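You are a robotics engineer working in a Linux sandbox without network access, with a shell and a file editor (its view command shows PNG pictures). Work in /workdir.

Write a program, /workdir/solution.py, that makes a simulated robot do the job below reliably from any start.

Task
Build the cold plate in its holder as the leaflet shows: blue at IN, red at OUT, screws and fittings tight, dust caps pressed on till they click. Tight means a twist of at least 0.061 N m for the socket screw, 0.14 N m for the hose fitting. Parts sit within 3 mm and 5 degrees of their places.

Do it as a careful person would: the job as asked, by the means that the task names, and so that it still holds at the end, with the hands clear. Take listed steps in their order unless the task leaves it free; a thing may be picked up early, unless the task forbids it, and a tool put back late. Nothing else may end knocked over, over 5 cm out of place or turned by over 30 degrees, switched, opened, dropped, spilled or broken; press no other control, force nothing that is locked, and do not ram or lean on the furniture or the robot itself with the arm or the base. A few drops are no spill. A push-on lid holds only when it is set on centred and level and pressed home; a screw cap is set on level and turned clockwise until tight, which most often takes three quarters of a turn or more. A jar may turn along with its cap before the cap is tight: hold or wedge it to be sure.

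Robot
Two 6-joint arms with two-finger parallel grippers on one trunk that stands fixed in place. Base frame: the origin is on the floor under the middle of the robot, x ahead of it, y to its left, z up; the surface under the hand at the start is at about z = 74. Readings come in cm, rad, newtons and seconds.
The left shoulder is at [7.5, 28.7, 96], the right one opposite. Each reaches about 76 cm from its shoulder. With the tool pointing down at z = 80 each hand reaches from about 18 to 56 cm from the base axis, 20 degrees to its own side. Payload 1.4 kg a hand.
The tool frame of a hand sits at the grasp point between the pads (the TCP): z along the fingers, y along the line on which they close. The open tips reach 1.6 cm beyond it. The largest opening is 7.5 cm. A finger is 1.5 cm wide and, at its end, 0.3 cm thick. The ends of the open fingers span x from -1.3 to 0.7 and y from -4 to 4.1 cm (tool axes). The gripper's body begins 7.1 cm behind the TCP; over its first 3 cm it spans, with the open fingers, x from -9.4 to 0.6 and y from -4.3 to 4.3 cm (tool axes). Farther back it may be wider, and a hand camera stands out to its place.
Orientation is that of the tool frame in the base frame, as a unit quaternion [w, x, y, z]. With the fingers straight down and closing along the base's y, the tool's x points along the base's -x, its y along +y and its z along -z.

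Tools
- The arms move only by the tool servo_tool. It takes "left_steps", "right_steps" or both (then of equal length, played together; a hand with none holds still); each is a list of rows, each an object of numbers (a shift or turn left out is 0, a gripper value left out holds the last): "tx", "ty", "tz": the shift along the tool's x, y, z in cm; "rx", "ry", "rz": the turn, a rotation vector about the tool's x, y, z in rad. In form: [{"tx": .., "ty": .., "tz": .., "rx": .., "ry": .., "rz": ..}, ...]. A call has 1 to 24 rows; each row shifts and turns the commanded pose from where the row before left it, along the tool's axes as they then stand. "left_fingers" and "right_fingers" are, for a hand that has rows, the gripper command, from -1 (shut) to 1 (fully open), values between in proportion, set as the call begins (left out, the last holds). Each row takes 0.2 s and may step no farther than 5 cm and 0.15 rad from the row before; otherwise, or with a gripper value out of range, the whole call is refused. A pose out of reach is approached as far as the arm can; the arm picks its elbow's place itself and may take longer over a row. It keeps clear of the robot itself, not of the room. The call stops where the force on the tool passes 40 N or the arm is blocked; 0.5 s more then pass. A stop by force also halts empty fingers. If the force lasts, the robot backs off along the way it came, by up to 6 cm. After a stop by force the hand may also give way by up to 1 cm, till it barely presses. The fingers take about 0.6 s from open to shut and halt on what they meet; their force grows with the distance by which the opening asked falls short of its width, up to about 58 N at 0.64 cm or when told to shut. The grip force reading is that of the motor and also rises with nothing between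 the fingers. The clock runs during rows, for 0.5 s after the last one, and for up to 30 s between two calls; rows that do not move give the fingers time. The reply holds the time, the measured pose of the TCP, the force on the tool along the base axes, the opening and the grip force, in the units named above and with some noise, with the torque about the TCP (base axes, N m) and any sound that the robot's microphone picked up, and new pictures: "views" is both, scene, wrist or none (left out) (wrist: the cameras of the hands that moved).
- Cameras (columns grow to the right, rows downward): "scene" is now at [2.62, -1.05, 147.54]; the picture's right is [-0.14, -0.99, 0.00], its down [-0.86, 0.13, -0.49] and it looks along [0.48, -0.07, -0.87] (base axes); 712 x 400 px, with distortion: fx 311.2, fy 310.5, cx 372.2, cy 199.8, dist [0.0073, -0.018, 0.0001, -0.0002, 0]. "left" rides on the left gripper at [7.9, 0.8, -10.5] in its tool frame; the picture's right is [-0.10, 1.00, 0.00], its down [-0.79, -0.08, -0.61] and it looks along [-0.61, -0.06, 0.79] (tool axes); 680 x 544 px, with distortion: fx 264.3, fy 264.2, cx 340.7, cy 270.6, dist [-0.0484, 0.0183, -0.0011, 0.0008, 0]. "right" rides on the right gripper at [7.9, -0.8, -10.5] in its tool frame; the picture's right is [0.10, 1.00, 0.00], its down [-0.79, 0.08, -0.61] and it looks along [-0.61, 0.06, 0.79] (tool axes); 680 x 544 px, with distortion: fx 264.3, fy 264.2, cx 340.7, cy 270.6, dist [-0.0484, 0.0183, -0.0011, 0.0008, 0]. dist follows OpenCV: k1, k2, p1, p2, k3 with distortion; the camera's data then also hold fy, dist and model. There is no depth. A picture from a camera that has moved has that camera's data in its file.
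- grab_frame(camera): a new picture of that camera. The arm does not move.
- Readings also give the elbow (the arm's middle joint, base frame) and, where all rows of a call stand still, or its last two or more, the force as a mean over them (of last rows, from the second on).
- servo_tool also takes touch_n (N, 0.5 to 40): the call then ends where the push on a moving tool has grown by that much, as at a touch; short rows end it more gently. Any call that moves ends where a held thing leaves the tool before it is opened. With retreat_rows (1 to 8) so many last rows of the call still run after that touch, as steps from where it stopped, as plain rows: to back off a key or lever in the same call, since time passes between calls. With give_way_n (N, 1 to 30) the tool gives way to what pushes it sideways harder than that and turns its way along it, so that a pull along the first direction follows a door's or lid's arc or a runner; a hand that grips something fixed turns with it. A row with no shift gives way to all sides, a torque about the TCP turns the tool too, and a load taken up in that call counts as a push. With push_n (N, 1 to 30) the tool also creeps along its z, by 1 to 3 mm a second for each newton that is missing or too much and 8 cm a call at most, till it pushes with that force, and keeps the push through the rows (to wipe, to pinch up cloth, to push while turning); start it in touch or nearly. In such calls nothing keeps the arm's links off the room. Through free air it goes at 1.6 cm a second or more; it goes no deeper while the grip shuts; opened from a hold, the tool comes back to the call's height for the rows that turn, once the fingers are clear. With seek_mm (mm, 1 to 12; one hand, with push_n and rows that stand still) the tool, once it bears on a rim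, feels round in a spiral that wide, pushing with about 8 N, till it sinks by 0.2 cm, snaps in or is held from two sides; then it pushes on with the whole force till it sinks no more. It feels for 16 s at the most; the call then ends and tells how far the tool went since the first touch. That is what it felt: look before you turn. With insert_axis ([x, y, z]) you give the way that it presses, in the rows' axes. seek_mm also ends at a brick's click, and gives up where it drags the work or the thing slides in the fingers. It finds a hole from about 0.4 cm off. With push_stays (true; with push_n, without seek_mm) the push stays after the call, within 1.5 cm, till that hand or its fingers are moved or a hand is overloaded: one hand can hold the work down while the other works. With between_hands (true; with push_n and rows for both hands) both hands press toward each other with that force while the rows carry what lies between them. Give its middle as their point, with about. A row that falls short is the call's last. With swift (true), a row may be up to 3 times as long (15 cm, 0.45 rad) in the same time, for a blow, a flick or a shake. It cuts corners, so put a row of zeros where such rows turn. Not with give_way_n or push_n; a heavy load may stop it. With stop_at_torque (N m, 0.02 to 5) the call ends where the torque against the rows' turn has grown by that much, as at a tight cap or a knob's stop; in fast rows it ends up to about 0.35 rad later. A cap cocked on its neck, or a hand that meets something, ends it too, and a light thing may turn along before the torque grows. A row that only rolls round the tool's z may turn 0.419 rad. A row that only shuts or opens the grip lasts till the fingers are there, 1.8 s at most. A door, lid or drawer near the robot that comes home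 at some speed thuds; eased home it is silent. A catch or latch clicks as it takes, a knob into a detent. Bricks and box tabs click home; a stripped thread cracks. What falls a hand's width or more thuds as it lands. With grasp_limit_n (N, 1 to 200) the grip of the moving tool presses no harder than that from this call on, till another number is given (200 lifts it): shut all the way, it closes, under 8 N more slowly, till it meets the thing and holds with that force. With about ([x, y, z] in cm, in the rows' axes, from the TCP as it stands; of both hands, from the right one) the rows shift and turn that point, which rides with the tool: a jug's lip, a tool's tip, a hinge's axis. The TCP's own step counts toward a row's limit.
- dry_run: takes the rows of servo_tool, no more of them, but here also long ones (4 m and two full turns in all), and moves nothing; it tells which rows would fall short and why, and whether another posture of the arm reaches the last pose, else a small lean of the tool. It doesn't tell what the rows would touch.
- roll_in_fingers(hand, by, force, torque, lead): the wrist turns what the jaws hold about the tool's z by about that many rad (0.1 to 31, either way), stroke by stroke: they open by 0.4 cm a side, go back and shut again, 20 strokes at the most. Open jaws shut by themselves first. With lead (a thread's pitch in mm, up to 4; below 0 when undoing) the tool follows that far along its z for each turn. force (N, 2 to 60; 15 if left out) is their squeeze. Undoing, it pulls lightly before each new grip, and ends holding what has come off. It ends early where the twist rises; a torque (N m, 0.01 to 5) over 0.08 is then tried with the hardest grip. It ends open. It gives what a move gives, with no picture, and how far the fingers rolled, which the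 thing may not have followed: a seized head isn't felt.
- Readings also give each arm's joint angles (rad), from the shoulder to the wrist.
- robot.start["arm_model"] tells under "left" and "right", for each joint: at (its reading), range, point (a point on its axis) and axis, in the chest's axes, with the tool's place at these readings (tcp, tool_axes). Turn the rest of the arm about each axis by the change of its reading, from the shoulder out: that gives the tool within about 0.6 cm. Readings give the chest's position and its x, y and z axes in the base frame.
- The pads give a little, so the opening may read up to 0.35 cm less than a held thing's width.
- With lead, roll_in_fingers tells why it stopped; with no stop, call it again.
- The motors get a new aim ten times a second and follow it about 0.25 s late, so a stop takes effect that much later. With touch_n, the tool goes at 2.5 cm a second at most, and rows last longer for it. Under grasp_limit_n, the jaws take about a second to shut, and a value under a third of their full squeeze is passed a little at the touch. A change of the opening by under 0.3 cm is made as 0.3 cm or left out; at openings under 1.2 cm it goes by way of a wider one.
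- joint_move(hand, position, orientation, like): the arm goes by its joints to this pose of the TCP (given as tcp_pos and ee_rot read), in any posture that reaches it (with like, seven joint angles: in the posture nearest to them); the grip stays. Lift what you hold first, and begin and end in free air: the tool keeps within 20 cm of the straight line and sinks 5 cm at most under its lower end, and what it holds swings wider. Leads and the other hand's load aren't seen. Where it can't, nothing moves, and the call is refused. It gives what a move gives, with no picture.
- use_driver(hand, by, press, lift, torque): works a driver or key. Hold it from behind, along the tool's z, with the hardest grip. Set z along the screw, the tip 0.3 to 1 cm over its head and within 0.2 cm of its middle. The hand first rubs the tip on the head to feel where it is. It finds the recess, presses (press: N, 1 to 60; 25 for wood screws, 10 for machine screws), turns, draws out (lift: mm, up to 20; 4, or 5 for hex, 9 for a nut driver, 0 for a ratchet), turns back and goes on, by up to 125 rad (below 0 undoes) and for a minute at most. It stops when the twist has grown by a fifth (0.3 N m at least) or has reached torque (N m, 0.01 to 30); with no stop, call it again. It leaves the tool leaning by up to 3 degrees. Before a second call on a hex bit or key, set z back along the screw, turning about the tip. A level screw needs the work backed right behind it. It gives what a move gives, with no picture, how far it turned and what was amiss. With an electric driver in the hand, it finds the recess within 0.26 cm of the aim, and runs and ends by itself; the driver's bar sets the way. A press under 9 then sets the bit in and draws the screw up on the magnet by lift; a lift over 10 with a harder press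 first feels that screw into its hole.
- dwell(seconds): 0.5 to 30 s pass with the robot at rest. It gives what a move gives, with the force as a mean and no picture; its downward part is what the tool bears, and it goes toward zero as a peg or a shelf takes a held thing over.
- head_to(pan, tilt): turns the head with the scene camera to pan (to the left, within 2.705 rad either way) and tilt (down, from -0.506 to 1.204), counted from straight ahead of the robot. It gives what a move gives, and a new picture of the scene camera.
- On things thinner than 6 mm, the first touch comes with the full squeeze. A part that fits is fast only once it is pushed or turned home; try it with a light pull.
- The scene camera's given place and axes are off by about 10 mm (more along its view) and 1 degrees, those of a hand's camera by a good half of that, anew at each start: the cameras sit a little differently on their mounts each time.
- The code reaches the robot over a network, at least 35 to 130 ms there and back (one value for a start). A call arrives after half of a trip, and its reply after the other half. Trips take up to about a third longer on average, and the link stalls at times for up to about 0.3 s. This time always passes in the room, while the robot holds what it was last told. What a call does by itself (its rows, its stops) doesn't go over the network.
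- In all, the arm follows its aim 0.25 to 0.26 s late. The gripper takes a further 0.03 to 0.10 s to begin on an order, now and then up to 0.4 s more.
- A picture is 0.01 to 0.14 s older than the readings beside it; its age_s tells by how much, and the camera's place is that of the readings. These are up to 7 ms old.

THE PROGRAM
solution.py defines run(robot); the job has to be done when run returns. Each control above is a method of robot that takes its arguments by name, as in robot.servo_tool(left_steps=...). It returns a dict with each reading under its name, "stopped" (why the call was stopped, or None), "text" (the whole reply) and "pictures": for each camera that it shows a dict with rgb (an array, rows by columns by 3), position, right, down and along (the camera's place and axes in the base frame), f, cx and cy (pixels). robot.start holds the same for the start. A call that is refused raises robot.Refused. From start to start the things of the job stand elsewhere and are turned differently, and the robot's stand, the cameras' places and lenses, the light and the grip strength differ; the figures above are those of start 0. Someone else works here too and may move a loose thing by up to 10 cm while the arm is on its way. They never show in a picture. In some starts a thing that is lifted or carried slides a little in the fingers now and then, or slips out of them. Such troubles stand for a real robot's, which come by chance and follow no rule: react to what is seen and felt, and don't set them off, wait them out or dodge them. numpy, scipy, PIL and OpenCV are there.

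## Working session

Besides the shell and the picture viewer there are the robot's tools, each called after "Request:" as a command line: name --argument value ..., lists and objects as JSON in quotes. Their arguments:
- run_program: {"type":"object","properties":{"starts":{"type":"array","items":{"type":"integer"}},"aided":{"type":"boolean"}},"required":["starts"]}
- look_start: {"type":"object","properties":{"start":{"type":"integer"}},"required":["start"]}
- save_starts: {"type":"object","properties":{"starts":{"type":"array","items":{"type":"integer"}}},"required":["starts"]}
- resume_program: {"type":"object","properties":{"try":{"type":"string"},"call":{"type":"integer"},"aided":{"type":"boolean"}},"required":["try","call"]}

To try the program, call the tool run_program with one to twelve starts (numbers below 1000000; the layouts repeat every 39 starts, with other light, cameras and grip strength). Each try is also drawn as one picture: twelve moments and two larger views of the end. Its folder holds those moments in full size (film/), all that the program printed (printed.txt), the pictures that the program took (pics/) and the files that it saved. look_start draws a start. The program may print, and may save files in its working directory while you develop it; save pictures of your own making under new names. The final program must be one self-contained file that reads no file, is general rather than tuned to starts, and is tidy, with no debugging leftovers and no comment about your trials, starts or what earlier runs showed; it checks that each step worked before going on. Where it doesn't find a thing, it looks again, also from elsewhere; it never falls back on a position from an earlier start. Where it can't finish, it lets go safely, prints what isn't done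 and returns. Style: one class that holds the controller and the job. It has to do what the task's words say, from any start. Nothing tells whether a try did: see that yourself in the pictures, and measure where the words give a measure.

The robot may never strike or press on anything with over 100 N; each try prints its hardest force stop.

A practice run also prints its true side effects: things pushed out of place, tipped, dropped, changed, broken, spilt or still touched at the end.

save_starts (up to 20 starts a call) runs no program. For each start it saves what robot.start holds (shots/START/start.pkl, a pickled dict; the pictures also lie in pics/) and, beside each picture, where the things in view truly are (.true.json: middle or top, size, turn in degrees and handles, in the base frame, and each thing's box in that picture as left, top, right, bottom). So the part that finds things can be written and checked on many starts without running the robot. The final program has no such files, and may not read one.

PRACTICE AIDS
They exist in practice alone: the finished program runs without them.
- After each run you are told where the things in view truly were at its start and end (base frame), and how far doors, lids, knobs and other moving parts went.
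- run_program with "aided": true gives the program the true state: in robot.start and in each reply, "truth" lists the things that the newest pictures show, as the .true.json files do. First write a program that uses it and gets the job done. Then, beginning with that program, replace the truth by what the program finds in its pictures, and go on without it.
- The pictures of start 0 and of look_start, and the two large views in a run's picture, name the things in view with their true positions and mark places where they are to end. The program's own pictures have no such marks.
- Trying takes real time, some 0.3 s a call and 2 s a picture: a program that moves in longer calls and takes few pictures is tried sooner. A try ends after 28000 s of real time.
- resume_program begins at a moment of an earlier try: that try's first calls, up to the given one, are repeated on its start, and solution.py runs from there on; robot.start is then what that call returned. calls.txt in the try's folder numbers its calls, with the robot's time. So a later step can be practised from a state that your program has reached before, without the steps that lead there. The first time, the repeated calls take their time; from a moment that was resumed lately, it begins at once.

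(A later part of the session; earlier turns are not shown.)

```bash
cd /workdir; cat src/30_parts.py src/40_motion.py
```

```text
# ----------------------------------------------------------------------------------------------
# The things on the bench. Each has its origin in the middle of its underside and z up when fitted.
# ----------------------------------------------------------------------------------------------

PLATE = (5.6, 2.8)
HOLDER_HEIGHT, BASE_HEIGHT, GASKET_HEIGHT, MANIFOLD_HEIGHT, FIN_HEIGHT = 0.8, 0.75, 0.2, 1.6, 1.25
POCKET_DEPTH, PIN_HEIGHT, SCREW_DEPTH, FITTING_DEPTH, CAP_SEAT = 0.25, 1.0, 1.85, 0.05, 1.5
SCREW_HOLES = ((4.8, 2.0), (-4.8, -2.0), (4.8, -2.0), (-4.8, 2.0))
RACKS = (((-5, -18), (1.7, 4.25), 1.15), ((-13, -18), (1.3, 5.8), 1.65))
PORTS = {"blue": -2.4, "red": 2.4}
TINTS = {"blue": BLUE, "red": RED}
HUES = {"blue": (200, 250), "red": (340, 370)}
PARTS = {"gasket": 1, "manifold": 1, "base": 1, "fin": 2, "blue fitting": 1, "red fitting": 1, "blue cap": 1, "red cap": 1,
         "screw": 4}


def finger_outline(opening):
    lines = (((0.57, 0.285, 1.4), (0.57, 0.726, -1.1), EY), ((0.57, 0.861, -1.5), (0.57, 2.197, -4.7), EY),
             ((-0.585, 0.008, 1.4), (-1.77, 0.012, 0.1), -EY), ((-1.77, 0.012, 0.1), (-3.12, 0.1, -1.4), -EY),
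             ((-3.12, 0.1, -1.4), (-4.73, 0.218, -3.1), -EY), ((0.5, 0.05, 1.55), (0.5, 0.25, 1.55), EZ))
    return np.vstack([line_edge((a + EY * opening / 2) * mirror, (b + EY * opening / 2) * mirror, out * mirror, DARK, 0.08, 0)
                      for a, b, out in lines for mirror in ((1, 1, 1), (1, -1, 1))])


def gripper_hulls(opening):
    """Convex pieces of the gripper, as corner points in the tool frame."""
    cuts = ((1.55, -0.6, 0, 0.28), (0.1, -1.8, 0, 0.52), (-1.4, -3.15, 0.1, 0.85), (-3.1, -4.8, 0.2, 1.55),
            (-5, -9.4, 0.2, 2.4), (-7.1, -9.4, 0, 3))
    hulls = [[(x, s * (opening / 2 + y), z) for z, back, inner, outer in pair for x in (back, 0.57) for y in (inner, outer)]
             for pair in itertools.pairwise(cuts) for s in (1, -1)]
    return hulls + [list(itertools.product((-9.4, 0.6), (-5, 5), (-6.3, -10)))]


def on_finger(x, z):
    """Tells for places in the tool frame if they lie within a finger's profile."""
    return (z < 1.7) & (x < 0.7) & (x > 0.85 * z - 2.1)


def holder_outline(eye):
    top = HOLDER_HEIGHT
    edges = [patch_edge((0, 0, top - 0.14), (5.23, 8.22), YELLOW), patch_edge((-4.31, 2.4, top), (0.615, 1.4), BLUE),
             patch_edge((-4.31, -2.4, top), (0.615, 1.4), RED)]
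    return np.vstack(edges + [ring_edge((x, y, top + 0.18), 0.125, DARK, 8) for x in (4.5, -4.5) for y in (7.5, -7.5)])


def bench_outline(eye):
    """The holder together with the dark racks beside it, which still show where glare washes the holder out."""
    edges = [holder_outline(eye)]
    for centre, (x, y), height in RACKS:
        for n, a, b in list(sides((x, y)))[:2]:
            lift = np.r_[centre, height * ((eye[:2] - centre) @ n[:2] < x)]
            edges.append(line_edge(a + lift, b + lift, n, DARK, 0.15))
    return np.vstack(edges)


def leaflet_outline(eye):
    """The board leans back from the front edge of its foot; the foot's other edges show from behind."""
    board = np.array([(-9.65, 21, 0), (-9.65, -21, 0), (4.4, -21, 26.3), (4.4, 21, 26.3)])
    edges = [line_edge(a, b, unit(a + b - 2 * board.mean(0)), BRIGHT if eye[0] < 0 else ANY, 1)
             for a, b in zip(board, np.roll(board, -1, 0))]
    foot = [line_edge(a, b, n, BRIGHT, 1) for n, a, b in sides((9.65, 21)) if n[0] >= 0]
    return np.vstack(edges if eye[0] < 0 else edges[1:] + foot)


def hole_edges(height, radius, tint):
    return [ring_edge((x, y, height), radius, tint, 12) for x, y in SCREW_HOLES]


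def base_outline(eye):
    edges = [patch_edge(BASE_HEIGHT * EZ, PLATE, ANY)] + hole_edges(BASE_HEIGHT, 0.21, DARK)
    for x, (n, a, b) in itertools.product((2.1, -2.1), sides((1.62, 1.32))):
        centre = np.array([x, 0, BASE_HEIGHT])
        if unit(eye - centre) @ n < -0.4:
            edges.append(line_edge(a + centre, b + centre, n, DARK))
    return np.vstack(edges)


def fin_outline(eye):
    edges = [patch_edge(FIN_HEIGHT * EZ, (1.6, 1.3), ANY, 0.12)]
    for n, a, b in sides((1.6, 1.3)):
        if (eye - a) @ n > 0:
            edges.append(line_edge(a + 0.03 * EZ, b + 0.03 * EZ, n, ANY))
            for corner, out in ((a, a - b), (b, b - a)):
                if (eye - corner) @ out < 0:
                    edges.append(line_edge(corner, corner + FIN_HEIGHT * EZ, unit(corner), ANY))
    return np.vstack(edges)


def gasket_outline(eye):
    """Where an outer wall of the gasket shows, the green ends at that wall's foot."""
    hollow = np.negative(GREEN)
    outer = patch_edge(GASKET_HEIGHT * EZ, PLATE, GREEN)
    outer[np.sum((eye - outer[:, :3]) * outer[:, 6:9], 1) > 0, 2] = 0.03
    holes = hole_edges(GASKET_HEIGHT, 0.26, hollow) + [ring_edge((x, 0, GASKET_HEIGHT), 0.21, hollow, 12) for x in (4.9, -4.9)]
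    return np.vstack(holes + [outer, patch_edge(GASKET_HEIGHT * EZ, (3.95, 1.46), hollow)])


def manifold_outline(eye):
    top = MANIFOLD_HEIGHT
    edges = hole_edges(top, 0.25, DARK) + [ring_edge((x, 0, top), 0.19, DARK, 12) for x in (4.9, -4.9)]
    edges += [line_edge(a + top * EZ, b + top * EZ, n, ANY if (eye - a) @ n > 0 else DARK) for n, a, b in sides(PLATE)]
    for colour, x in PORTS.items():
        edges += [ring_edge((x, 0, top + 0.02), 1.52, TINTS[colour], 24), ring_edge((x, 0, top), 0.65, DARK),
                  ring_edge((x, 0, top + 0.02), 1.11, np.negative(TINTS[colour]), 24)]
    return np.vstack(edges)


def brightness(view, T, points):
    return sample(view.image, project(view, apply(T, points))).max(1)


def screw_telltale(view, T):
    """From -1 to 1, how well the picture bears out the way round that a screw lies: its head shines."""
    head, tip = (np.percentile(brightness(view, T, box_hulls([block((0.3, 0.3), z + 0.4, foot=z)], 0)[0]), 90) for z in (2.25, 0.1))
    return np.clip(3 * (head - tip) / (head + tip + 0.05), -1, 1)


def screw_likeness(view, T):
    """A factor on a screw's score: its metal is free of colour, and on a dark ground it shows as a bright ridge."""
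    across = np.outer((0, -0.12, 0.12, -0.65, 0.65), unit(np.cross(T[:3, 2], T[:3, 3] - view.T[:3, 3])))
    points = apply(T, np.outer(np.arange(0.3, 2.6, 0.1), EZ)) + across[:, None]
    colours = sample(view.image, project(view, points)) / view.white
    tinge, greys = np.median(np.ptp(colours[0], axis=1) / (colours[0].max(1) + 0.05)), colours.min(2)
    ridge = np.percentile(greys[:3].max(0) / (greys[3:].max(0) + 0.05), 25)
    return np.clip(1.5 - 5 * tinge, 0.5, 1) * np.clip(0.2 + 0.8 * ridge, 1, 1.4)


def cap_telltale(view, T):
    """From -1 to 1, how well the picture bears out the way round that a cap lies: its mouth is darker than its rim."""
    facing, steps = unit(apply(inverse(T), view.T[:3, 3]) - EZ)[2], np.arange(-0.15, 0.16, 0.05)
    centres = np.array(list(itertools.product(steps, steps, [2 * (facing > 0)])))[:, None]
    inner, rim = (sample(view.image, project(view, apply(T, centres + ring_edge(0, r, ANY)[:, :3]))) for r in (0.36, 0.6))
    shown = np.ptp(rim, axis=2) > 0.35 * rim.max(2)
    shade = np.median(np.where(shown, inner.sum(2) / (rim.sum(2) + 0.01), 1), 1).min()
    return np.clip(10 * (shade - 0.67), -1, 1) * np.clip(2.5 * facing, -1, 1) ** 3 * shown.mean(1).max()


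def fitting_telltale(tint, view, T):
    """From -1 to 1, how well the picture bears out the way that a fitting lies: its knurl is coloured all over."""
    thread, knurl, barb = SHAPES["blue fitting"].boxes
    points = box_hulls([knurl], -0.1)[0] * (0.8, 0.8, 1)
    points = points[~obstructed(apply(inverse(T), view.T[:3, 3]), points, [thread, barb])]
    colours = sample(view.image, project(view, apply(T, points)))
    return max(5 * np.mean(np.clip(4 * colours @ tint / (colours.max(1) + 0.1), 0, 1)) - 4.5, -1)


def block(half, height, centre=(0, 0), foot=0.0):
    return pose((*centre, (foot + height) / 2)), (*half, (height - foot) / 2)


def box_hulls(boxes, margin):
    lattice = np.array(list(itertools.product((1, 0.5, 0, -0.5, -1), repeat=3)))
    return [apply(frame, lattice * np.add(half, margin)) for frame, half in boxes]


HANDLING = {"telltale": None, "likeness": None, "slants": (), "weight": 0, "drop": 0, "within": 0.06, "circles": (), "snug": False, "press": 0}


def flat_shape(outline, half, height, *extras, **handling):
    return SimpleNamespace(outline=outline, half=half, height=height, profile=None, boxes=[block(half, height), *extras],
                           **{**HANDLING, "ways": 2, **handling})


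def turned_shape(*profile, marks=(), **handling):
    """Marks are rings that show from the top, each a height, a radius and a colour direction."""
    height = profile[-1][2]

    def outline(eye):
        rings = [ring_edge(z * EZ, radius, tint, 20) for z, radius, tint in marks if unit(eye - height * EZ)[2] > 0.5]
        return np.vstack([turned_outline(profile, eye)] + rings)
    rims = np.vstack([ring_edge(z * EZ, radius, ANY, 16)[:, :3] for row in profile for z, radius in (row[:2], row[2:4])])
    return SimpleNamespace(outline=outline, height=height, profile=profile, half=(max(row[1] for row in profile),) * 2, rims=rims,
                           boxes=[block((0.9 * max(r0, r1),) * 2, z1, foot=z0) for z0, r0, z1, r1, _ in profile],
                           **{**HANDLING, "ways": 24, **handling})


# Handling: the weight and the squeeze (N); how high the fingertips are on the standing part; where along its axis they
# take the lying part, the best place first; its tilt and its middle's height at rest on its side, and where it
# leans on something (slants).
# Mounting, as heights over the seat: where it is lined up (gate), where it is let go (drop) and how far
# off it may be seen to end (slack). Where it sticks it is worked in by circles of a radius and a force each.
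# A snug one has to land right in its pocket instead. A push fit is pressed home with a force (press).
SHAPES = {
    "holder": flat_shape(holder_outline, (5.2, 8.2), HOLDER_HEIGHT,
                         *(block((0.55, 0.6), HOLDER_HEIGHT + 0.55, (x, y)) for x in (2.65, -2.65) for y in (5.4, -5.4))),
    "bench": flat_shape(bench_outline, (5.2, 8.2), HOLDER_HEIGHT),
    "leaflet": SimpleNamespace(outline=leaflet_outline, half=(9.65, 21), height=0, profile=None, **HANDLING, boxes=[
        block((9.65, 21), 0.3), (pose((-2.6, 0, 13.2), rot(0.49 * EY)), (0.8, 21.5, 15.5)),
        (pose((1.6, 0, 8), rot(-0.4 * EY)), (4.5, 15, 13))]),
    "base": flat_shape(base_outline, PLATE, BASE_HEIGHT,
                       *(block((0.2, 0.2), BASE_HEIGHT + PIN_HEIGHT, (x, 0)) for x in (4.9, -4.9)),
                       hues=(10, 44), weight=4, squeeze=50, tips=0.08, gate=0.75, slack=0.35, circles=((0.2, 2), (0.4, 2))),
    "fin": flat_shape(fin_outline, (1.6, 1.3), FIN_HEIGHT, hues=(10, 44), squeeze=25, tips=0.6, gate=0.7, within=0.15,
                      slack=0.15, snug=True, press=22),
    "gasket": flat_shape(gasket_outline, PLATE, GASKET_HEIGHT, hues=(100, 160), squeeze=6, tips=-0.3,
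                         gate=1.15, drop=0.45, slack=0.35, circles=((0.1, 1), (0.2, 2))),
    "manifold": flat_shape(manifold_outline, PLATE, MANIFOLD_HEIGHT, hues=(200, 370), weight=1, squeeze=40, tips=0.3,
                           ways=1, gate=1.0, slack=0.5, circles=((0.2, 2), (0.4, 2))),
    "screw": turned_shape((0, 0.17, 0.1, 0.25, ANY), (0.1, 0.25, 2.2, 0.25, ANY), (2.2, 0.425, 2.7, 0.425, ANY),
                          marks=((2.7, 0.41, BRIGHT), (2.7, 0.22, DARK)), hues=None, telltale=screw_telltale, likeness=screw_likeness, squeeze=30,
                          tips=1.95, waists=(2.45, 1.4, 0.6), rest=1.49, side_height=0.33, gate=2.22, drop=1.25, slack=0.4),
    **{f"{colour} fitting": turned_shape((0, 0.62, 0.45, 0.62, ANY), (0.45, 1.09, 1.5, 1.09, tint), (1.5, 0.45, 3.2, 0.45, ANY),
                                         hues=HUES[colour], telltale=functools.partial(fitting_telltale, tint),
                                         squeeze=30, tips=1.9, waists=(2.75, 1.0),
                                         rest=math.pi / 2, side_height=1.09, slants=((1.97, 1.0), (1.2, 1.4), (0.8, 1.5)),
                                         gate=0.7, drop=-0.1, slack=0.25, circles=((0.2, 1),))
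       for colour, tint in TINTS.items()},
    **{f"{colour} cap": turned_shape((0, 0.7, 1.85, 0.7, tint), (1.85, 0.7, 2.0, 0.55, tint),
                                     marks=((1.85, 0.7, ANY), (2.0, 0.55, ANY)),
                                     hues=HUES[colour], telltale=cap_telltale, squeeze=15, tips=0.9, waists=(1.45,),
                                     rest=math.pi / 2, side_height=0.7, gate=1.95, drop=0.5, slack=0.15,
                                     circles=((0.1, 2), (0.2, 3), (0.3, 4)), press=30)
       for colour, tint in TINTS.items()},
}

# Threads: the twist that counts as tight (N m), the turns and the way down to there (cm), the width that the
# fingers turn it by, and how high over the manifold their tips stay.
THREADS = {"screw": SimpleNamespace(torque=0.061, turns=4.0, way=0.34, width=0.85, tips=0.1),
           **{f"{colour} fitting": SimpleNamespace(torque=0.14, turns=3.0, way=0.4, width=2.15, tips=0.25) for colour in TINTS}}

# What is bolted to the bench round the holder: the gasket's stand, two racks and the driver in its block.
FIXTURES = [block((3.3, 0.45), 1.7, (-12, y)) for y in (15, 21)] + [
    box for centre, (x, y), height in (((-12, 18), (1.6, 4.5), 1.2), *RACKS, ((-3.5, -32), (1.9, 1.9), 13.6))
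    for box in (block((x, y), height, centre), block((x, y + 1.3), 0.2, centre))]
RACK_HOLES = [(-13, -18 + y) for y in (-4.5, -1.5, 1.5, 4.5)] + [(-5, -16), (-5, -20)]
GASKET_STAND, BENCH_STEP = 1.7, 0.25
BENCH = np.stack(np.meshgrid(np.arange(-21, 24, BENCH_STEP), np.arange(-44, 52, BENCH_STEP), 0), -1)[:, :, 0]
# Of these things only some pieces have colours like a part's.
COLOURED = {"holder": [block((0.6, 3.8), 0.9, (-4.3, 0))], "fixtures": FIXTURES[-2:], "screw": [],
            "leaflet": SHAPES["leaflet"].boxes[1:2]}


def make_thing(kind, T, boxes=None):
    """A thing on the bench, sure once its pose is measured from near; the mark makes it equal to itself alone."""
    shape = SHAPES.get(kind)
    return SimpleNamespace(mark=object(), kind=kind, T=T, shape=shape, boxes=boxes or shape.boxes, fitted=False, sure=False,
                           tries=0, unseen=0, turned=0.0, twists=[0.05])


def middle(thing):
    return apply(thing.T, EZ * thing.shape.height / 2)


def body(thing):
    """Points all through a thing."""
    return apply(thing.T, np.vstack(box_hulls(thing.boxes, 0)))


def standing(thing):
    return thing.T[2, 2] > 0.9


def misfit(thing, seat):
    """How far a part is beside its seat and how far over it, at its worst corner or along its axis."""
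    shape = thing.shape
    points = np.outer((0.25, 0.6), EZ * shape.height) if shape.profile else corners(shape.half)
    gaps = apply(thing.T, points) - apply(seat, points)
< truncated lines 258-386 >
...elf.things, self.doubts = [], []
        self.holder = self.workpiece = None
        self.clicked = False
        self.to_do = ["base", "fins", "gasket", "manifold", "screws", "fittings", "dust caps"]
        self.arms = {hand: SimpleNamespace(
            aim=self.motors(hand), swing=self.motors(hand)[0], way=np.ones(6), sag=np.zeros(6), band=FRICTION_BAND.copy(),
            errors=ERROR_MEAN.copy(), sightings=[], drift=np.eye(4), white=np.ones(3), held=None, grip=None, grasp=None, tried=[])
            for hand in HANDS}

    # ---- readings ----------------------------------------------------------------------------

    def call(self, control, **arguments):
        reply = getattr(self.robot, control)(**arguments)
        self.now.update(reply)
        self.clicked = self.clicked or any(sound in str(reply.get("heard")) for sound in ("snap", "click"))
        return reply

    def motors(self, hand):
        """The motors' angles, made to agree with the tool position, which is read more finely."""
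        T = pose(self.now[hand + "_tcp_pos"], Rotation.from_quat(np.roll(self.now[hand + "_ee_rot"], -1)).as_matrix())
        q = np.delete(self.now[hand + "_joint angles"], 2)
        J = jacobian(hand, q) * np.array([[100], [100], [100], [1000], [1000], [1000]])
        miss = offset(forward(hand, q), T) * (100, 100, 100, 1000, 1000, 1000)
        return q + np.linalg.solve(J.T @ J + 1e6 * np.eye(6), J.T @ miss)

    def joints(self, hand):
        """The joint angles; the first joint follows its motor only once its play is taken up."""
        arm, q = self.arms[hand], self.motors(hand)
        q[0] = arm.swing = np.clip(arm.swing, q[0] - SWING_PLAY, q[0] + SWING_PLAY)
        return q

    def tool(self, hand, q=None):
        arm = self.arms[hand]
        return arm.drift @ true_tool(hand, self.joints(hand) if q is None else q, arm.errors)[0]

    def opening(self, hand):
        return self.now[hand + "_grip_width"]

    def solve(self, hand, T):
        """The joint readings at which the true tool stands at T."""
        arm = self.arms[hand]
        T = inverse(arm.drift) @ T
        q = joints_for(hand, T) - arm.errors[:6]
        for _ in range(2):
            slopes = true_tool(hand, np.clip(q, JOINT_LOW, JOINT_HIGH), arm.errors)[1]
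            q = joints_for(hand, nudged(T, -slopes[:, 6:] @ arm.errors[6:])) - arm.errors[:6]
        return q

    # ---- motion ------------------------------------------------------------------------------

    def drive(self, hand, aims, pace=3.0, **options):
        """Sends the commanded joint angles through the aims, by pace cm a row at most."""
        arm, path = self.arms[hand], [self.arms[hand].aim]
        for aim in aims:
            probes = [forward(hand, q) for q in np.linspace(path[-1], aim, 7)]
            steps = 6 * np.array([offset(A, B) for A, B in itertools.pairwise(probes)])
            count = int(max(norm(steps[:, :3]).max() / pace, norm(steps[:, 3:]).max() / 0.144)) + 1
            path += list(np.linspace(path[-1], aim, count + 1)[1:])
        for first in range(0, len(path) - 1, 24):
            part = path[first:first + 25]
            steps = [inverse(forward(hand, a)) @ forward(hand, b) for a, b in itertools.pairwise(part)]
            rows = [dict(zip(("tx", "ty", "tz", "rx", "ry", "rz"), offset(np.eye(4), D).tolist())) for D in steps]
            reply = self.call("servo_tool", **{hand + "_steps": rows}, **options)
            arm.aim = part[-1]
            if reply["stopped"]:
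                arm.aim = self.joints(hand)
                break
        if arm.held and ("left the tool" in str(reply["stopped"]) or self.opening(hand) < 0.3 * arm.grip.width):
            raise RuntimeError(f"the {self.let_go(hand).kind} has slipped out of the fingers")
        return reply

    def reset_aim(self, hand):
        """Makes the commanded pose the present one, for the robot alters it unannounced where a row falls short."""
        self.arms[hand].aim, self.arms[hand].sag = self.motors(hand), np.zeros(6)
        with contextlib.suppress(self.robot.Refused):
            self.call("joint_move", hand=hand, position=self.now[hand + "_tcp_pos"], orientation=self.now[hand + "_ee_rot"],
                      like=self.now[hand + "_joint angles"])

    def droop(self, hand, q):
        """How far the soft joints give under the weight of the held part."""
        held = self.arms[hand].held
        return (held.shape.weight if held else 0) * jacobian(hand, q)[2] / STIFFNESS

    def move(self, hand, path, pace=3.0, push=None, **options):
        """Takes the joints along a path, leading each by the lag that its friction is known to cause.

        With push (N) the tool is in touch with something, and the soft joints are wound up to press down so hard.
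        """
        arm, aims = self.arms[hand], []
        last, aim, moved = self.joints(hand), arm.aim, np.zeros(6, bool)
        for q in path:
            turning = (q - last) * arm.way < -0.0008
            moving = turning | ((q - last) * arm.way > 0.0003) | (push is not None)
            arm.swing = last[0] if turning[0] else arm.swing
            arm.way = np.where(turning, -arm.way, arm.way)
            aim = np.where(moving, q + arm.sag + self.droop(hand, q) + arm.band * arm.way, aim)
            last, moved = np.where(moving, q, last), moved | moving
            aims.append(np.clip(aim - (push or 0) * jacobian(hand, q)[2] / STIFFNESS, JOINT_LOW - 0.05, JOINT_HIGH + 0.05))
        reply = self.drive(hand, aims, pace, **options)
        if push is None and not reply["stopped"]:
            short = np.clip(last - self.joints(hand), -0.03, 0.03) * moved
            arm.sag = np.clip(arm.sag + 0.5 * short, -0.05, 0.05)
            arm.band = np.clip(arm.band + 0.1 * short * arm.way, 0.6 * FRICTION_BAND, 1.3 * FRICTION_BAND)
        return reply

    def slide(self, hand, T, pace=1.5, **options):
        """Moves the tool to T in a straight line."""
        start = self.tool(hand)
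        step = offset(start, T)
        count = int(max(norm(step[:3]) / (0.8 * pace), norm(step[3:]) / 0.11)) + 1
        path = [self.solve(hand, nudged(start, step * k / count)) for k in range(1, count + 1)]
        return self.move(hand, path, max(pace, 3.0), **options)

    def descent(self, hand, T):
        """The joint path of a short stroke down to T, which every joint begins from the same side each time."""
        path = [self.solve(hand, shifted(T, height * EZ)) for height in (0.6, 0.3, 0)]
        return [path[0] - 0.005 * np.where(np.abs(path[2] - path[0]) > 0.0006, np.sign(path[2] - path[0]), 1)] + path

    def settle(self, hand, T, within=0.06, point=(0.0, 0.0, 0.0), span=3.0):
        """Comes down to T again and again, until a point of the tool lands within so many cm of its place.

        A turn about the vertical counts with the lever span.
        """
        path = self.descent(hand, T)
        for attempt in range(10):
            if attempt % 3 == 0 and np.abs(self.arms[hand].sag).max() > 0.035:
                self.reset_aim(hand)
            self.move(hand, path)
            miss = offset(self.tool(hand) @ pose(point), T @ pose(point))
            if norm(miss * (1, 1, 0.3, 1, 1, span)) < within * (1 + 0.1 * attempt) or self.caught(hand):
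                return True
            if attempt > 3 and norm(miss[:3]) > 0.8:
                raise RuntimeError(f"the {hand} hand is held off its aim")
        return False

    def sink(self, hand, depth):
        """Goes on straight down from where the tool has come to rest, leaving the friction of its joints as it is."""
        arm, T = self.arms[hand], self.tool(hand)
        lead = arm.aim - self.solve(hand, T)
        self.drive(hand, [self.solve(hand, shifted(T, -d * EZ)) + lead for d in np.linspace(0, depth, int(depth / 0.2) + 2)[1:]])

    def set_fingers(self, hand, opening, force=200, width=0.0):
        """Opens the fingers so wide, or shuts them with a limited force on a width, and gives the opening reached."""
        order = {hand + "_fingers": float(np.clip(opening / 3.75 - 1, -1, 1)), "grasp_limit_n": force}
        for _ in range(4):
            before = self.opening(hand)
            self.drive(hand, [self.arms[hand].aim] * 2, **order)
            if min(abs(self.opening(hand) - before), abs(self.opening(hand) - opening - width) - 0.15) < 0.04:
                break
        return self.opening(hand)

    # ---- keeping clear -----------------------------------------------------------------------

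    def balls(self, hand, q, T, opening):
        arm = self.arms[hand]
        local = hand_balls(hand, opening)
        return np.vstack([np.c_[apply(T, local[:, :3]), local[:, 3]],
                          arm_balls(hand, q + arm.errors[:6]) + np.r_[arm.errors[6:9], 0]])

    def surroundings(self, hand, close=False, without=None, alone=False, sunk=0.0):
        """What a hand has to keep off. In close work its fingers may come near the plates; alone, the other arm is away.

        If the other hand holds a part, it needs room to let that down. Fingertips may bear on an assembly that
        counts as sunk. The robot keeps clear of itself by its own readings.
        """
        gone = [arm.held for arm in self.arms.values()] + [without]
        boxes = [(shifted(thing.T @ frame, -sunk * thing.fitted * EZ), half, close and thing.fitted and not thing.shape.profile)
                 for thing in self.things if thing not in gone for frame, half in thing.boxes]
        q = joints_for(hand, pose((24, 18 * SIDE[hand], 76), DOWN))
        misread = apply(true_tool(hand, q, self.arms[hand].errors)[0], -9 * EZ) - apply(forward(hand, q), -9 * EZ)
        boxes += [(shifted(frame, misread), half, False) for frame, half in ROBOT_BOXES]
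        frames, halves, spared = map(np.array, zip(*boxes))
        other = OTHER[hand]
        balls = self.balls(other, self.joints(other), self.tool(other), self.opening(other))
        if self.arms[other].held:
            balls = np.vstack([balls, balls[FINGER_BALLS:] - (0, 0, 2.5, 0)])
        return SimpleNamespace(frames=frames, halves=halves, spared=spared, balls=balls[:0] if alone else balls)

    def clearance(self, hand, T, opening, around, q=None):
        """The least gap (cm) round the hand with the tool at T; below zero where the arm cannot stand so."""
        q = self.solve(hand, T) if q is None else q
        if joint_room(q) < 0:
            return joint_room(q) - 10
        balls = self.balls(hand, q, T, opening)
        gaps = box_gaps(balls, around.frames, around.halves)
        gaps[around.spared, :FINGER_BALLS] = np.inf
        between = norm(balls[:, None, :3] - around.balls[:, :3]) - balls[:, 3:] - around.balls[:, 3]
        return min(gaps.min(), between.min(initial=99) - 2.5, (balls[TIP_BALLS:, 2] - balls[TIP_BALLS:, 3]).min() - TABLE)

    def risk(self, hand, path, opening, around):
        """By how much hand and load fall short of a safe margin along the joint path; near its ends less will do."""
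        arm = self.arms[hand]

        def gap(q):
            T = self.tool(hand, q)
            least = self.clearance(hand, T, opening, around, np.clip(q, JOINT_LOW, JOINT_HIGH))
            if not arm.held:
                return least
            load = apply(T @ arm.grasp, np.vstack(box_hulls(arm.held.boxes, 0)))
            return min(least, load[:, 2].min() - TABLE, box_gaps(np.c_[load, np.zeros(len(load))], around.frames, around.halves).min())
        probes = np.vstack([np.linspace(a, b, int(np.abs(b - a).max() / 0.05) + 2) for a, b in itertools.pairwise(path)])
        gaps, way = np.array([gap(q) for q in probes]), np.r_[0, np.cumsum(norm(np.diff(probes, axis=0)))]
        margins = np.minimum(gaps[0] + 6 * way, gaps[-1] + 6 * (way[-1] - way)) - 0.2
        return np.max(np.minimum(margins, 4) - gaps) if gaps.min() > min(margins.min(), 0.1) else np.inf

    def raised(self, hand, T, height):
        """Joints for a pose over T at that height, drawn toward the shoulder where the reach is short."""
        inward = unit((6 - T[0, 3], 30 * SIDE[hand] - T[1, 3], 0))
        lift = max(height - T[2, 3], 0)
        options = [self.solve(hand, shifted(T, lift * (EZ + k * inward))) for k in (0, 0.25, -0.25, 0.5)]
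        return np.clip(max(options, key=lambda q: min(joint_room(q), 0)), JOINT_LOW, JOINT_HIGH)

    def route(self, hand, T, opening):
        """A joint path to T and its risk: over the top of everything but no higher than need be, backing off first if it has to."""
        self.arms[hand].drift = np.eye(4)
        start, here, goal, around = self.joints(hand), self.tool(hand), self.solve(hand, T), self.surroundings(hand)
        exits = [here] + [shifted(here, 8 * way) for way in (-here[:3, 2], SIDE[hand] * EY + 0.3 * EZ, 0.3 * EZ - EX)]
        best, least = None, np.inf
        for first in exits if joint_room(goal) > -0.08 else ():
            up, down = [] if first is here else [self.raised(hand, first, 0)], [goal]
            for height in TABLE + np.array([6, 9, 13, 18, 24, 30]):
                up += [self.raised(hand, first, height)] * bool(first[2, 3] < height - 0.5)
                down += [self.raised(hand, T, height)] * bool(T[2, 3] < height - 0.5)
                risk = self.risk(hand, [start] + up + down[::-1], opening, around)
                if risk < least - 0.3:
                    best, least = up + down[::-1], risk
                if least <= 0.3:
                    return best, least
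        return best, least

    def travel(self, hand, T, opening=None):
        """Takes the tool to T by the safest route, the more slowly the less room there is."""
        arm, options = self.arms[hand], {hand + "_fingers": min(opening / 3.75 - 1, 1.0)} if opening else {}
        for _ in range(2):
            path, risk = self.route(hand, T, opening or self.opening(hand))
            if not path or self.move(hand, path, 2.0 if risk > 1 else 3.0 if arm.held else 4.0, **options)["stopped"]:
                break
            if np.abs(arm.aim - self.droop(hand, arm.aim) - self.motors(hand)).max() > 0.05:
                self.reset_aim(hand)
            if norm(offset(self.tool(hand), self.tool(hand, path[-1])) * (1, 1, 1, 10, 10, 10)) < 2.5:
                return
        raise RuntimeError(f"the {hand} arm has no free way to {T[:3, 3].round(1)}")

    def park(self, hand):
        """Takes a hand out to its side; where the other one bars the way, that goes first."""
        places = {h: true_tool(h, joints_for(h, pose((28, 50 * SIDE[h], 102), attitude(0.7 * SIDE[h], 0.35))), arm.errors)[0]
                  for h, arm in self.arms.items()}
        if norm(offset(self.tool(hand), places[hand])) > 4:
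            if not self.route(hand, places[hand], self.opening(hand))[0]:
                self.travel(OTHER[hand], places[OTHER[hand]])
            self.travel(hand, places[hand])

    def bearing(self, hand, point):
        return math.atan2(point[1] - 30 * SIDE[hand], point[0] - 6)
```

```bash
cd /workdir; sed -n 255,369p src/30_parts.py; sed -n 1,20p src/40_motion.py; cat src/50_sight.py
```

```text
    shape = thing.shape
    points = np.outer((0.25, 0.6), EZ * shape.height) if shape.profile else corners(shape.half)
    gaps = apply(thing.T, points) - apply(seat, points)
    return norm(gaps[:, :2]).max(), gaps[:, 2].max()


def lying(centre, heading, tilt, height):
    """The pose of a turned part round that centre, its top tipped by tilt toward the heading."""
    return pose(centre, rot(EZ * heading) @ rot(EY * tilt)) @ pose(-EZ * height / 2)


def girth(shape, z):
    return 2 * next(radius for _, radius, top, _, _ in shape.profile if top > z)


def fouls(shape, hold, width):
    """Tells if the fingers, closing to that width, meet a wider section of a turned part."""
    x, y, z = apply(inverse(hold), shape.rims).T
    return np.any((np.abs(y) > width / 2 + 0.08) & on_finger(x, z))


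def grip_pose(point, tip_height, heading, lean, aside=0.0, frame=np.eye(4)):
    """The tool pose with the fingers' lowest corner at that height and, over the point, the pads' middle or a place aside of it."""
    R = attitude(heading, lean)
    pinch = R @ (np.clip(np.clip(0.6 * lean, -0.45, 0.35) + aside, -0.5, 0.45), 0, 1.25)
    drop = 1.55 * math.cos(lean) + 0.58 * abs(math.sin(lean))
    return frame @ pose((point[0] - pinch[0], point[1] - pinch[1], tip_height + drop), R)


def grip_ways(thing):
    """The ways to take a thing as it lies; the jaws square a skew one up.

    Those with a flaw will only do for laying it elsewhere, and the rare ones are for a thing that lies awkwardly.
    """
    T, shape, skews, rolls = thing.T, thing.shape, (0, 0.18, -0.18, 0.36, -0.36), (0,)
    level = T if shape.profile else flat(*T[:3, 3], yaw_of(T[:3, 0]))
    cant = T @ inverse(level) if T[2, 2] < 0.997 else np.eye(4)
    if not shape.profile:
        holds = [(T[:3, 3] + shift * level[:3, k], T[2, 3] + shape.tips, yaw_of(level[:3, k]), 0, 2 * half, 2 * abs(shift))
                 for k, half in enumerate(shape.half[::-1]) if half < 3 for shift in (0, 1.1, -1.1)]
    elif standing(thing):
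        point, skews = apply(T, EZ * shape.waists[0]), (0,)
        holds = [(point, point[2] + shape.tips - shape.waists[0], heading, 0, girth(shape, shape.waists[0]), 0)
                 for heading in np.arange(-1.5, 1.6, 0.3)]
    else:
        along, skews, rolls = yaw_of(T[:3, 2]), skews + (0.6, -0.6), (0, 0.19, -0.19)
        floor = T[2, 3] + min(z * T[2, 2] - r * norm(T[2, :2]) for row in shape.profile for z, r in (row[:2], row[2:4]))
        holds = [(apply(T, EZ * z), along, 0, girth(shape, z), 0.2 * k) for k, z in enumerate(shape.waists)]
        holds += [(middle(thing), along + math.pi / 2, aside, shape.height, 0.6 + 3 * abs(aside)) for aside in (0, 0.5, -0.5)]
        holds = [(point, max(point[2] - depth, floor), heading, aside, width, flaw + 2 * (0.55 - depth))
                 for depth in (0.55, 0.2) for point, heading, aside, width, flaw in holds]
    ways = []
    for roll, (point, tips, heading, aside, width, flaw), back, skew in itertools.product(rolls, holds, (0, math.pi), skews):
        if not roll or width < shape.height:
            rolled = turned_about(np.eye(4), point, roll * rot(heading * EZ)[:, 0])
            flaw += abs(roll) + abs(skew) * bool(shape.profile)
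            ways.append(SimpleNamespace(
                pose=functools.partial(grip_pose, point, tips, heading + back + skew, aside=aside, frame=cant @ rolled),
                hold=functools.partial(grip_pose, point, tips, heading + back, aside=aside, frame=inverse(level) @ rolled),
                width=width, flaw=flaw, skew=abs(skew), rare=bool(roll) or flaw + 5 * abs(skew) > 2))
    return ways


def resting_poses(thing):
    """The poses in which a thing stays put on the table, at the base frame's origin."""
    shape = thing.shape
    if not shape.profile:
        return [pose(TABLE * EZ)]
    on_side = lying((TABLE + shape.side_height) * EZ, 0, shape.rest, shape.height)
    return [on_side] if thing.kind == "screw" or not standing(thing) else [pose(TABLE * EZ), on_side]


def likely_poses(kind, spot, floor):
    """The poses, all ways round, in which a part may be found with its middle over a spot on the bench."""
    shape, (x, y) = SHAPES[kind], spot[:2]
    if not shape.profile:
        return [flat(x, y, z, turn) for z in [floor] + [TABLE + GASKET_STAND] * (kind == "gasket")
                for turn in np.arange(0, 6.28 if kind == "manifold" else 3.14, 0.131)]
    ways = [(shape.rest, shape.side_height), *shape.slants]
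    return [pose((x, y, floor + 0.35))] + [lying((x, y, floor + z), turn, tilt, shape.height)
                                           for tilt, z in ways for turn in np.arange(0, 6.28, 0.2095)]


def awkward_poses(kind, spot, floor):
    """The poses, all ways round, of a part that leans on something or has sunk into it."""
    shape = SHAPES[kind]
    tips = np.outer((1, 2, 3, 4, 5, 8), EY * math.pi / 8) if shape.profile else np.kron(np.c_[[0.15, 0.3, 0.45]], (EX, EY))
    poses = [pose(0 * EZ, rot(tip)) @ pose(-EZ * shape.height / 2) for tip in tips]
    return [flat(*spot[:2], floor - sunk - body(make_thing(kind, T))[:, 2].min(), turn) @ T
            for T in poses for sunk in (0, 0.5) for turn in np.arange(0, 6.28, 0.2095 if shape.profile else 0.131)]


def perched_poses(thing):
    """The poses in which a part may be left that is not quite in its seat: turned, tipped or raised a little."""
    if thing.shape.profile:
        return [thing.T @ pose(0.25 * EZ) @ turned_about(np.eye(4), 0.55 * thing.shape.height * EZ, rot(turn * EZ)[:, 0] * 0.14)
                for turn in np.arange(0, 6.2, 0.785)]
    tips = [(0 * EZ, rise) for rise in (0.25, 1.0)]
    tips += [(sign * axis * rise / half, min(rise, 0.5)) for axis, half in zip((EY, EX), thing.shape.half)
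             for sign in (1, -1) for rise in (0.15, 0.35, 0.7, 1.15) if rise < 0.45 * half]
    return [thing.T @ flat(0, 0, rise, turn) @ pose(0 * EZ, rot(tip)) for tip, rise in tips for turn in np.arange(-0.3, 0.31, 0.1)]


def handover(shape, seat):
    """The pose in which the fingers part with a thing that is meant for that seat."""
    return seat if shape.press else shifted(seat, shape.drop * EZ)


def squared_up(thing, grasp):
    """The pose that a thing takes in the tool frame as the jaws close on it from that one."""
    across = grasp[1, :3] * (1, 1, 0) if thing.shape.profile and abs(grasp[1, 2]) < 0.7 else np.round(grasp[1, :3])
    grasp = turned_about(grasp, PINCH, np.cross(grasp[:3, :3] @ unit(across), EY))
    return shifted(grasp, -EY * apply(grasp, EZ * thing.shape.height / 2))


# ----------------------------------------------------------------------------------------------
# The controller and the job
# ----------------------------------------------------------------------------------------------

STIFFNESS = np.array([8000.0, 8000.0, 8000.0, 4000.0, 1000.0, 1000.0])
FRICTION_BAND = np.array([0.0075, 0.014, 0.009, 0.008, 0.007, 0.006])
SWING_PLAY = 0.0025
STROKE_STEP = 0.135


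class Assembler:
    """Moves the arms, finds the parts and builds the cold plate."""

    def __init__(self, robot):
        self.robot = robot
        self.now = dict(robot.start)
        self.things, self.doubts = [], []
        self.holder = self.workpiece = None
        self.clicked = False
        self.to_do = ["base", "fins", "gasket", "manifold", "screws", "fittings", "dust caps"]
    # ---- seeing ------------------------------------------------------------------------------

    def look(self, hand):
        """A new view from a hand's camera, with the grippers masked out."""
        arm = self.arms[hand]
        view = make_view(self.call("grab_frame", camera=hand)["pictures"][hand])
        view.q, view.opening = self.joints(hand), self.opening(hand)
        self.place_view(hand, view)
        self.mask(view, self.tool(OTHER[hand]), gripper_hulls(self.opening(OTHER[hand])))
        view.white = arm.white = self.table_colour(view, arm.white)
        if arm.held:
            arm.held.T = view.tool @ arm.grasp
        return view

    def table_colour(self, view, usual):
        """The colour that the bare table has in a view; the usual one if too little of it shows."""
        spots = apply(self.holder.T, BENCH[::4, ::4]).reshape(-1, 3)
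        spots = spots[sample(view.hidden, project(view, spots), 255) == 0]
        spots = spots[~obstructed(view.T[:3, 3], spots, self.boxes())]
        return np.median(sample(view.image, project(view, spots)), 0) + 0.01 if len(spots) > 40 else usual

    def place_view(self, hand, view):
        errors = self.arms[hand].errors
        view.tool = self.arms[hand].drift @ true_tool(hand, view.q, errors)[0]
        view.T = view.tool @ camera_mount(hand, errors)
        view.hidden[4:-4, 4:-4] = 0
        self.mask(view, view.tool, gripper_hulls(view.opening))

    @staticmethod
    def mask(view, T, hulls):
        for hull in hulls:
            points = apply(T, hull)
            pixels = project(view, points[(points - view.T[:3, 3]) @ view.T[:3, 2] > 1])
            if len(pixels) > 2:
                outline = cv2.convexHull(np.rint(pixels).astype(np.int32))
                cv2.fillConvexPoly(view.hidden, outline, 255)
                cv2.polylines(view.hidden, [outline], True, 255, 3)

    def outlook(self, hand, point, heading, lean, distance):
        """The clear tool pose nearest to that heading and lean from which the camera sees the point past the fingers."""
        radial = self.bearing(hand, point)
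        for share, extra in sorted(itertools.product((1, 0.7, 0.4, 0), (0, 0.15, -0.15, 0.3, -0.3, 0.5, -0.5, 0.7, -0.7)),
                                   key=lambda option: abs(option[1]) - option[0]):
            T = pose(point, attitude(radial + share * wrap(heading - radial), lean + extra)) @ pose((-2.5, 0, -distance))
            if self.solve(hand, T)[2] > 0.7 and self.clearance(hand, T, 7.5, self.surroundings(hand)) > 2.5:
                return T
        return None

    def vantage(self, hand, point, wish, distance, subject=None):
        """Takes a hand's camera to where it sees the point, along the line of sight that wish rates best; tells if it could."""
        around, boxes = self.surroundings(hand), self.boxes(subject)
        options = itertools.product(self.bearing(hand, point) + np.arange(-1.2, 1.3, 0.3), np.arange(-0.5, 1, 0.15),
                                    ((-0.2, 0), (-0.45, 0), (-0.3, 0.55), (-0.3, -0.55)), (1, 1.2, 1.5, 1.9, 2.4))
        sights, poses = zip(*((attitude(heading, lean) @ unit((*ray, 1)) * distance * stretch, pose(point, attitude(heading, lean)))
                              for heading, lean, ray, stretch in options))
        sights, poses = np.array(sights), np.array(poses) @ pose(-CAMERA)
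        poses[:, :3, 3] -= sights
        merits = (wish(unit(sights)) - norm(sights) / distance + 0.25 * self.comfort(hand, poses)
                  - 0.06 * norm(joints_for(hand, poses) - self.joints(hand)))
        radii, barred = around.balls[:, 3] + np.where(np.arange(len(around.balls)) < FINGER_BALLS, 0.1, 0.8), []
        for k in np.argsort(-merits)[:np.isfinite(merits).sum()]:
            line = point - np.outer(np.arange(2, norm(sights[k])), unit(sights[k]))
            if (len(barred) < 8 and all(norm(offset(T, poses[k])) > 5 for T in barred)
                    and np.all(norm(line[:, None] - around.balls[:, :3]) > radii)
                    and obstructed(point - sights[k], ring_edge(point + 0.2 * EZ, 0.6, ANY, 6)[:, :3], boxes).mean() < 0.4
                    and self.clearance(hand, poses[k], 7.5, around) > 2):
                if self.route(hand, poses[k], 7.5)[0]:
                    self.travel(hand, poses[k], 7.5)
                    return True
                barred.append(poses[k])
        return False

    def witness(self, hand, point):
        """Brings a hand's camera to see the other's load past its fingers and across its line of sight; tells if it could."""
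        other, R = self.arms[OTHER[hand]], self.tool(OTHER[hand])[:3, :3]
        load = apply(other.grasp, np.vstack(box_hulls(other.held.boxes, 0))[::4])[:, None]

        def wish(rays):
            out = -rays @ R
            x, _, z = (load + out * ((other.grip.width / 2 - load[..., 1:2] * np.sign(out[:, 1:2])) / (np.abs(out[:, 1:2]) + 0.01))).T
            shown = 1 - on_finger(x, z).mean(1)
            return 1.5 * np.abs(out[:, 1]) + 4 * np.minimum(shown, 0.35) - 2 * np.maximum(rays[:, 2] + 0.5, 0)
        return self.vantage(hand, point, wish, 17, other.held)

    def calibrate(self, hand):
        """Learns where the camera and the fingers truly are, from views of the fingers and of the holder."""
        arm, centre, views = self.arms[hand], self.holder.T[:3, 3], []
        radial = self.bearing(hand, centre)
        for turn, lean, distance, aside in ((0, 0.3, 19, 0), (0.3, 0.1, 14, 12), (1.2, 0.5, 13, 0), (0.4, 0.85, 14, 0),
                                            (-0.6, 0.8, 14, 0), (-1.2, 0.4, 13, 0), (-0.3, 0.4, 12, -6), (0, 0.5, 11, 0)):
            T = self.outlook(hand, centre + EY * aside * SIDE[hand], radial + turn * SIDE[hand], lean, distance)
            if T is not None:
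                self.travel(hand, T)
                views.append(self.look(hand))
        self.calibrate_mount(hand, views)
        for view in views + views[:2]:
            self.place_view(hand, view)
            guesses = [nudged(self.holder.T, np.r_[np.zeros(5), turn]) for turn in (0, 0.05, -0.05, 0.1, -0.1)]
            guesses = [T for _, T in sweep(view, guesses, holder_outline, 5)] if len(arm.sightings) < 3 else guesses
            fits = [fit_pose([view], T, holder_outline, (2, 2, 2, 0.1, 0.1, 0.1), (14, 8, 4, 2, 2)) for T in guesses[:2]]
            fit = max(fits, key=lambda fit: fit.score, default=None)
            if fit and fit.score > 0.6 and fit.count > 120 and not any(s.q is view.q for s in arm.sightings):
                self.learn(hand, view, fit, self.holder.T)
        if len(arm.sightings) < 5:
            raise RuntimeError(f"the {hand} camera does not make out the holder")

    def calibrate_mount(self, hand, views):
        """The fingers stay dark in every view while the background changes, so the brightest pixels outline them."""
        edges = finger_outline(views[0].opening)
        first = views[0]
        picture = dict(rgb=200 * np.sort([view.image for view in views], 0)[len(views) // 2:].mean(0),
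                       f=first.f[0], fy=first.f[1], cx=first.c[0], cy=first.c[1], dist=first.dist)
        view = make_view(picture, camera_mount(hand, ERROR_MEAN))
        view.q = None
        guesses = sweep(view, [pose(view.T[:3, 2] * depth) for depth in np.arange(-1.5, 1.6, 0.3)], lambda eye: edges, 2.2)
        fits = [fit_pose([view], T, lambda eye: edges, (1, 1, 1, 0.02, 0.02, 0.02), (14, 8, 4, 2, 2)) for _, T in guesses[:4]]
        fit = max(fits, key=lambda fit: fit.score)
        if fit.score < 0.6:
            raise RuntimeError(f"the {hand} camera does not make out its fingers")
        self.learn(hand, view, fit, np.eye(4))

    def learn(self, hand, view, fit, T):
        """Adds a sighting of something that is known to stand at T, and fits the arm's errors to all sightings."""
        arm = self.arms[hand]
        arm.sightings.append(SimpleNamespace(q=view.q, relative=inverse(view.T) @ fit.T, T=T,
                                             noise=np.linalg.inv(fit.info + 1e-3 * np.eye(6))))
        for _ in range(3):
            info = np.diag(ERROR_SPREAD ** -2.0)
            pull = info @ (ERROR_MEAN - arm.errors)
            for sighting in arm.sightings:
                tool, slopes = np.eye(4), np.zeros((6, len(ERROR_MEAN)))
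                if sighting.q is not None:
                    tool, slopes = true_tool(hand, sighting.q, arm.errors)
                camera = tool @ camera_mount(hand, arm.errors)
                seen = camera @ sighting.relative
                J = lever(seen[:3, 3] - tool[:3, 3]) @ slopes
                J[:, -6:] = lever(seen[:3, 3] - camera[:3, 3]) @ np.kron(np.eye(2), tool[:3, :3])
                weighted = np.linalg.solve(sighting.noise + 1e-6 * J[:, :6] @ J[:, :6].T, J).T
                info, pull = info + weighted @ J, pull + weighted @ offset(seen, sighting.T)
            arm.errors = arm.errors + np.linalg.solve(info, pull)

    def outline(self, *things, at=None):
        """The outline of the things, in the first one's frame, less what other things hide; a lifted one shows against any colour."""
        into, pieces = inverse(things[0].T), []
        tinted = not any(arm.held is things[0] and arm.held.shape.profile for arm in self.arms.values())
        for thing in things:
            local = inverse(thing.T if at is None else at)
            boxes = [(local @ frame, half) for frame, half in self.boxes(thing)]
            pieces.append((thing.shape, into @ thing.T, [box for box in boxes if norm(box[0][:3, 3]) < 13]))

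        def edges_from(eye):
            found = []
            for shape, T, boxes in pieces:
                local = apply(inverse(T), eye)
                edges = shape.outline(local)
                edges = edges[~obstructed(local, edges[:, :3], boxes)] if boxes else edges
                found.append(np.hstack([apply(T, edges[:, :3]), edges[:, 3:6] @ T[:3, :3].T,
                                        edges[:, 6:9] @ T[:3, :3].T, tinted * edges[:, 9:]]))
            return np.vstack(found)
        return edges_from

    def anchor(self, hand, view, point=None):
        """Puts a view right by the holder and its topmost plate, and with it the arm's place, unless it is of a point elsewhere."""
        arm, T = self.arms[hand], self.holder.T
        if point is not None and norm(point - T[:3, 3]) > 10:
            return view
        plate = self.plates()[-1:]
        outline, spread = self.outline(self.holder, *plate), (0.1, 0.1, 0.1, 0.004, 0.004, 0.004)
        fit = fit_pose([view], T, outline, spread, (8, 4, 2, 2))
        if fit.score < 0.7:
            shifts = np.array(list(itertools.product(np.arange(-0.9, 0.91, 0.1), repeat=3)))
            guess = shifted(T, shifts[scan([view], T, outline, shifts).argmax()])
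            fit = max(fit, fit_pose([view], guess, outline, np.multiply(spread, 2), (12, 8, 4, 2, 2)), key=lambda fit: fit.score)
        for thing in [self.holder] + plate:
            if thing in plate:
                fit = fit_pose([view], thing.T, self.outline(thing), (0.05, 0.05, 0.02, 0.001, 0.001, 0.005), (3, 2))
            if fit.count > 40:
                thing.unseen = 0 if fit.score > 0.45 else thing.unseen + 1
            if fit.count > 40 and not thing.unseen:
                fix = thing.T @ inverse(fit.T)
                arm.drift, view.T, view.tool = fix @ arm.drift, fix @ view.T, fix @ view.tool
        if arm.held:
            arm.held.T = view.tool @ arm.grasp
        return view

    def match(self, thing, views, guesses, radius, spread, basis=np.eye(6)):
        """The best fit of a thing to the views, from guesses that may be so many cm off in the last view."""
        return best_fit(views, guesses, thing.shape, radius, spread, basis, lambda T: self.outline(thing, at=T))

    def find(self, thing, view):
        """Refines where a loose thing lies; tells if it is still there."""
        fit = self.match(thing, [view], [thing.T], 0.4, (0.12, 0.12, 0.12, 0.01, 0.01, 0.05))
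        if fit.score > 0.4:
            thing.T = fit.T
        return fit.score > 0.4

    def check_grasp(self, hand, *views, doubt=0.06):
        """Measures how the held part sits in the fingers, and gives the fit's score; the last view is the hand's own.

        It can slide and turn only in the plane of the pads, and counts as slid if that betters the score by more than doubt.
        One view tells little about depth, so it changes the grasp only where the part has plainly slid.
        """
        arm, tool = self.arms[hand], views[-1].tool
        pinch, outline = apply(tool, PINCH), self.outline(arm.held)
        basis = lever(arm.held.T[:3, 3] - pinch) @ np.kron(np.eye(2), tool[:3, :3])
        loose = (0.2, 0.05, 0.2, 0.03, 0.1, 0.02)
        fit = fit_pose(views, arm.held.T, outline, loose if len(views) > 1 else (0.02, 0.02, 0.02, 0.01, 0.015, 0.01),
                       (4, 3, 2, 2), basis)
        if fit.score < (0.7 if len(views) > 1 else 0.45):
            steps = np.arange(-0.72, 0.73, 0.06)
            shifts, slides = np.array(list(itertools.product(steps, [0], steps))) @ tool[:3, :3].T, []
            for turn in np.arange(-0.48, 0.49, 0.04):
                T = turned_about(arm.held.T, pinch, tool[:3, 1] * turn)
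                merits = scan(views, T, arm.held.shape.outline, shifts) - 0.1 * (norm(shifts) + abs(turn))
                slides.append((merits.max(), shifted(T, shifts[merits.argmax()])))
            for _, T in sorted(slides, key=lambda slide: -slide[0])[:3]:
                slid = fit_pose(views, T, outline, loose, (3, 2, 2), basis)
                fit = slid if slid.score > fit.score + doubt + 0.1 * (len(views) < 2) else fit
        if fit.score > 0.35:
            arm.held.T, arm.grasp = fit.T, inverse(tool) @ fit.T
        return fit.score
```

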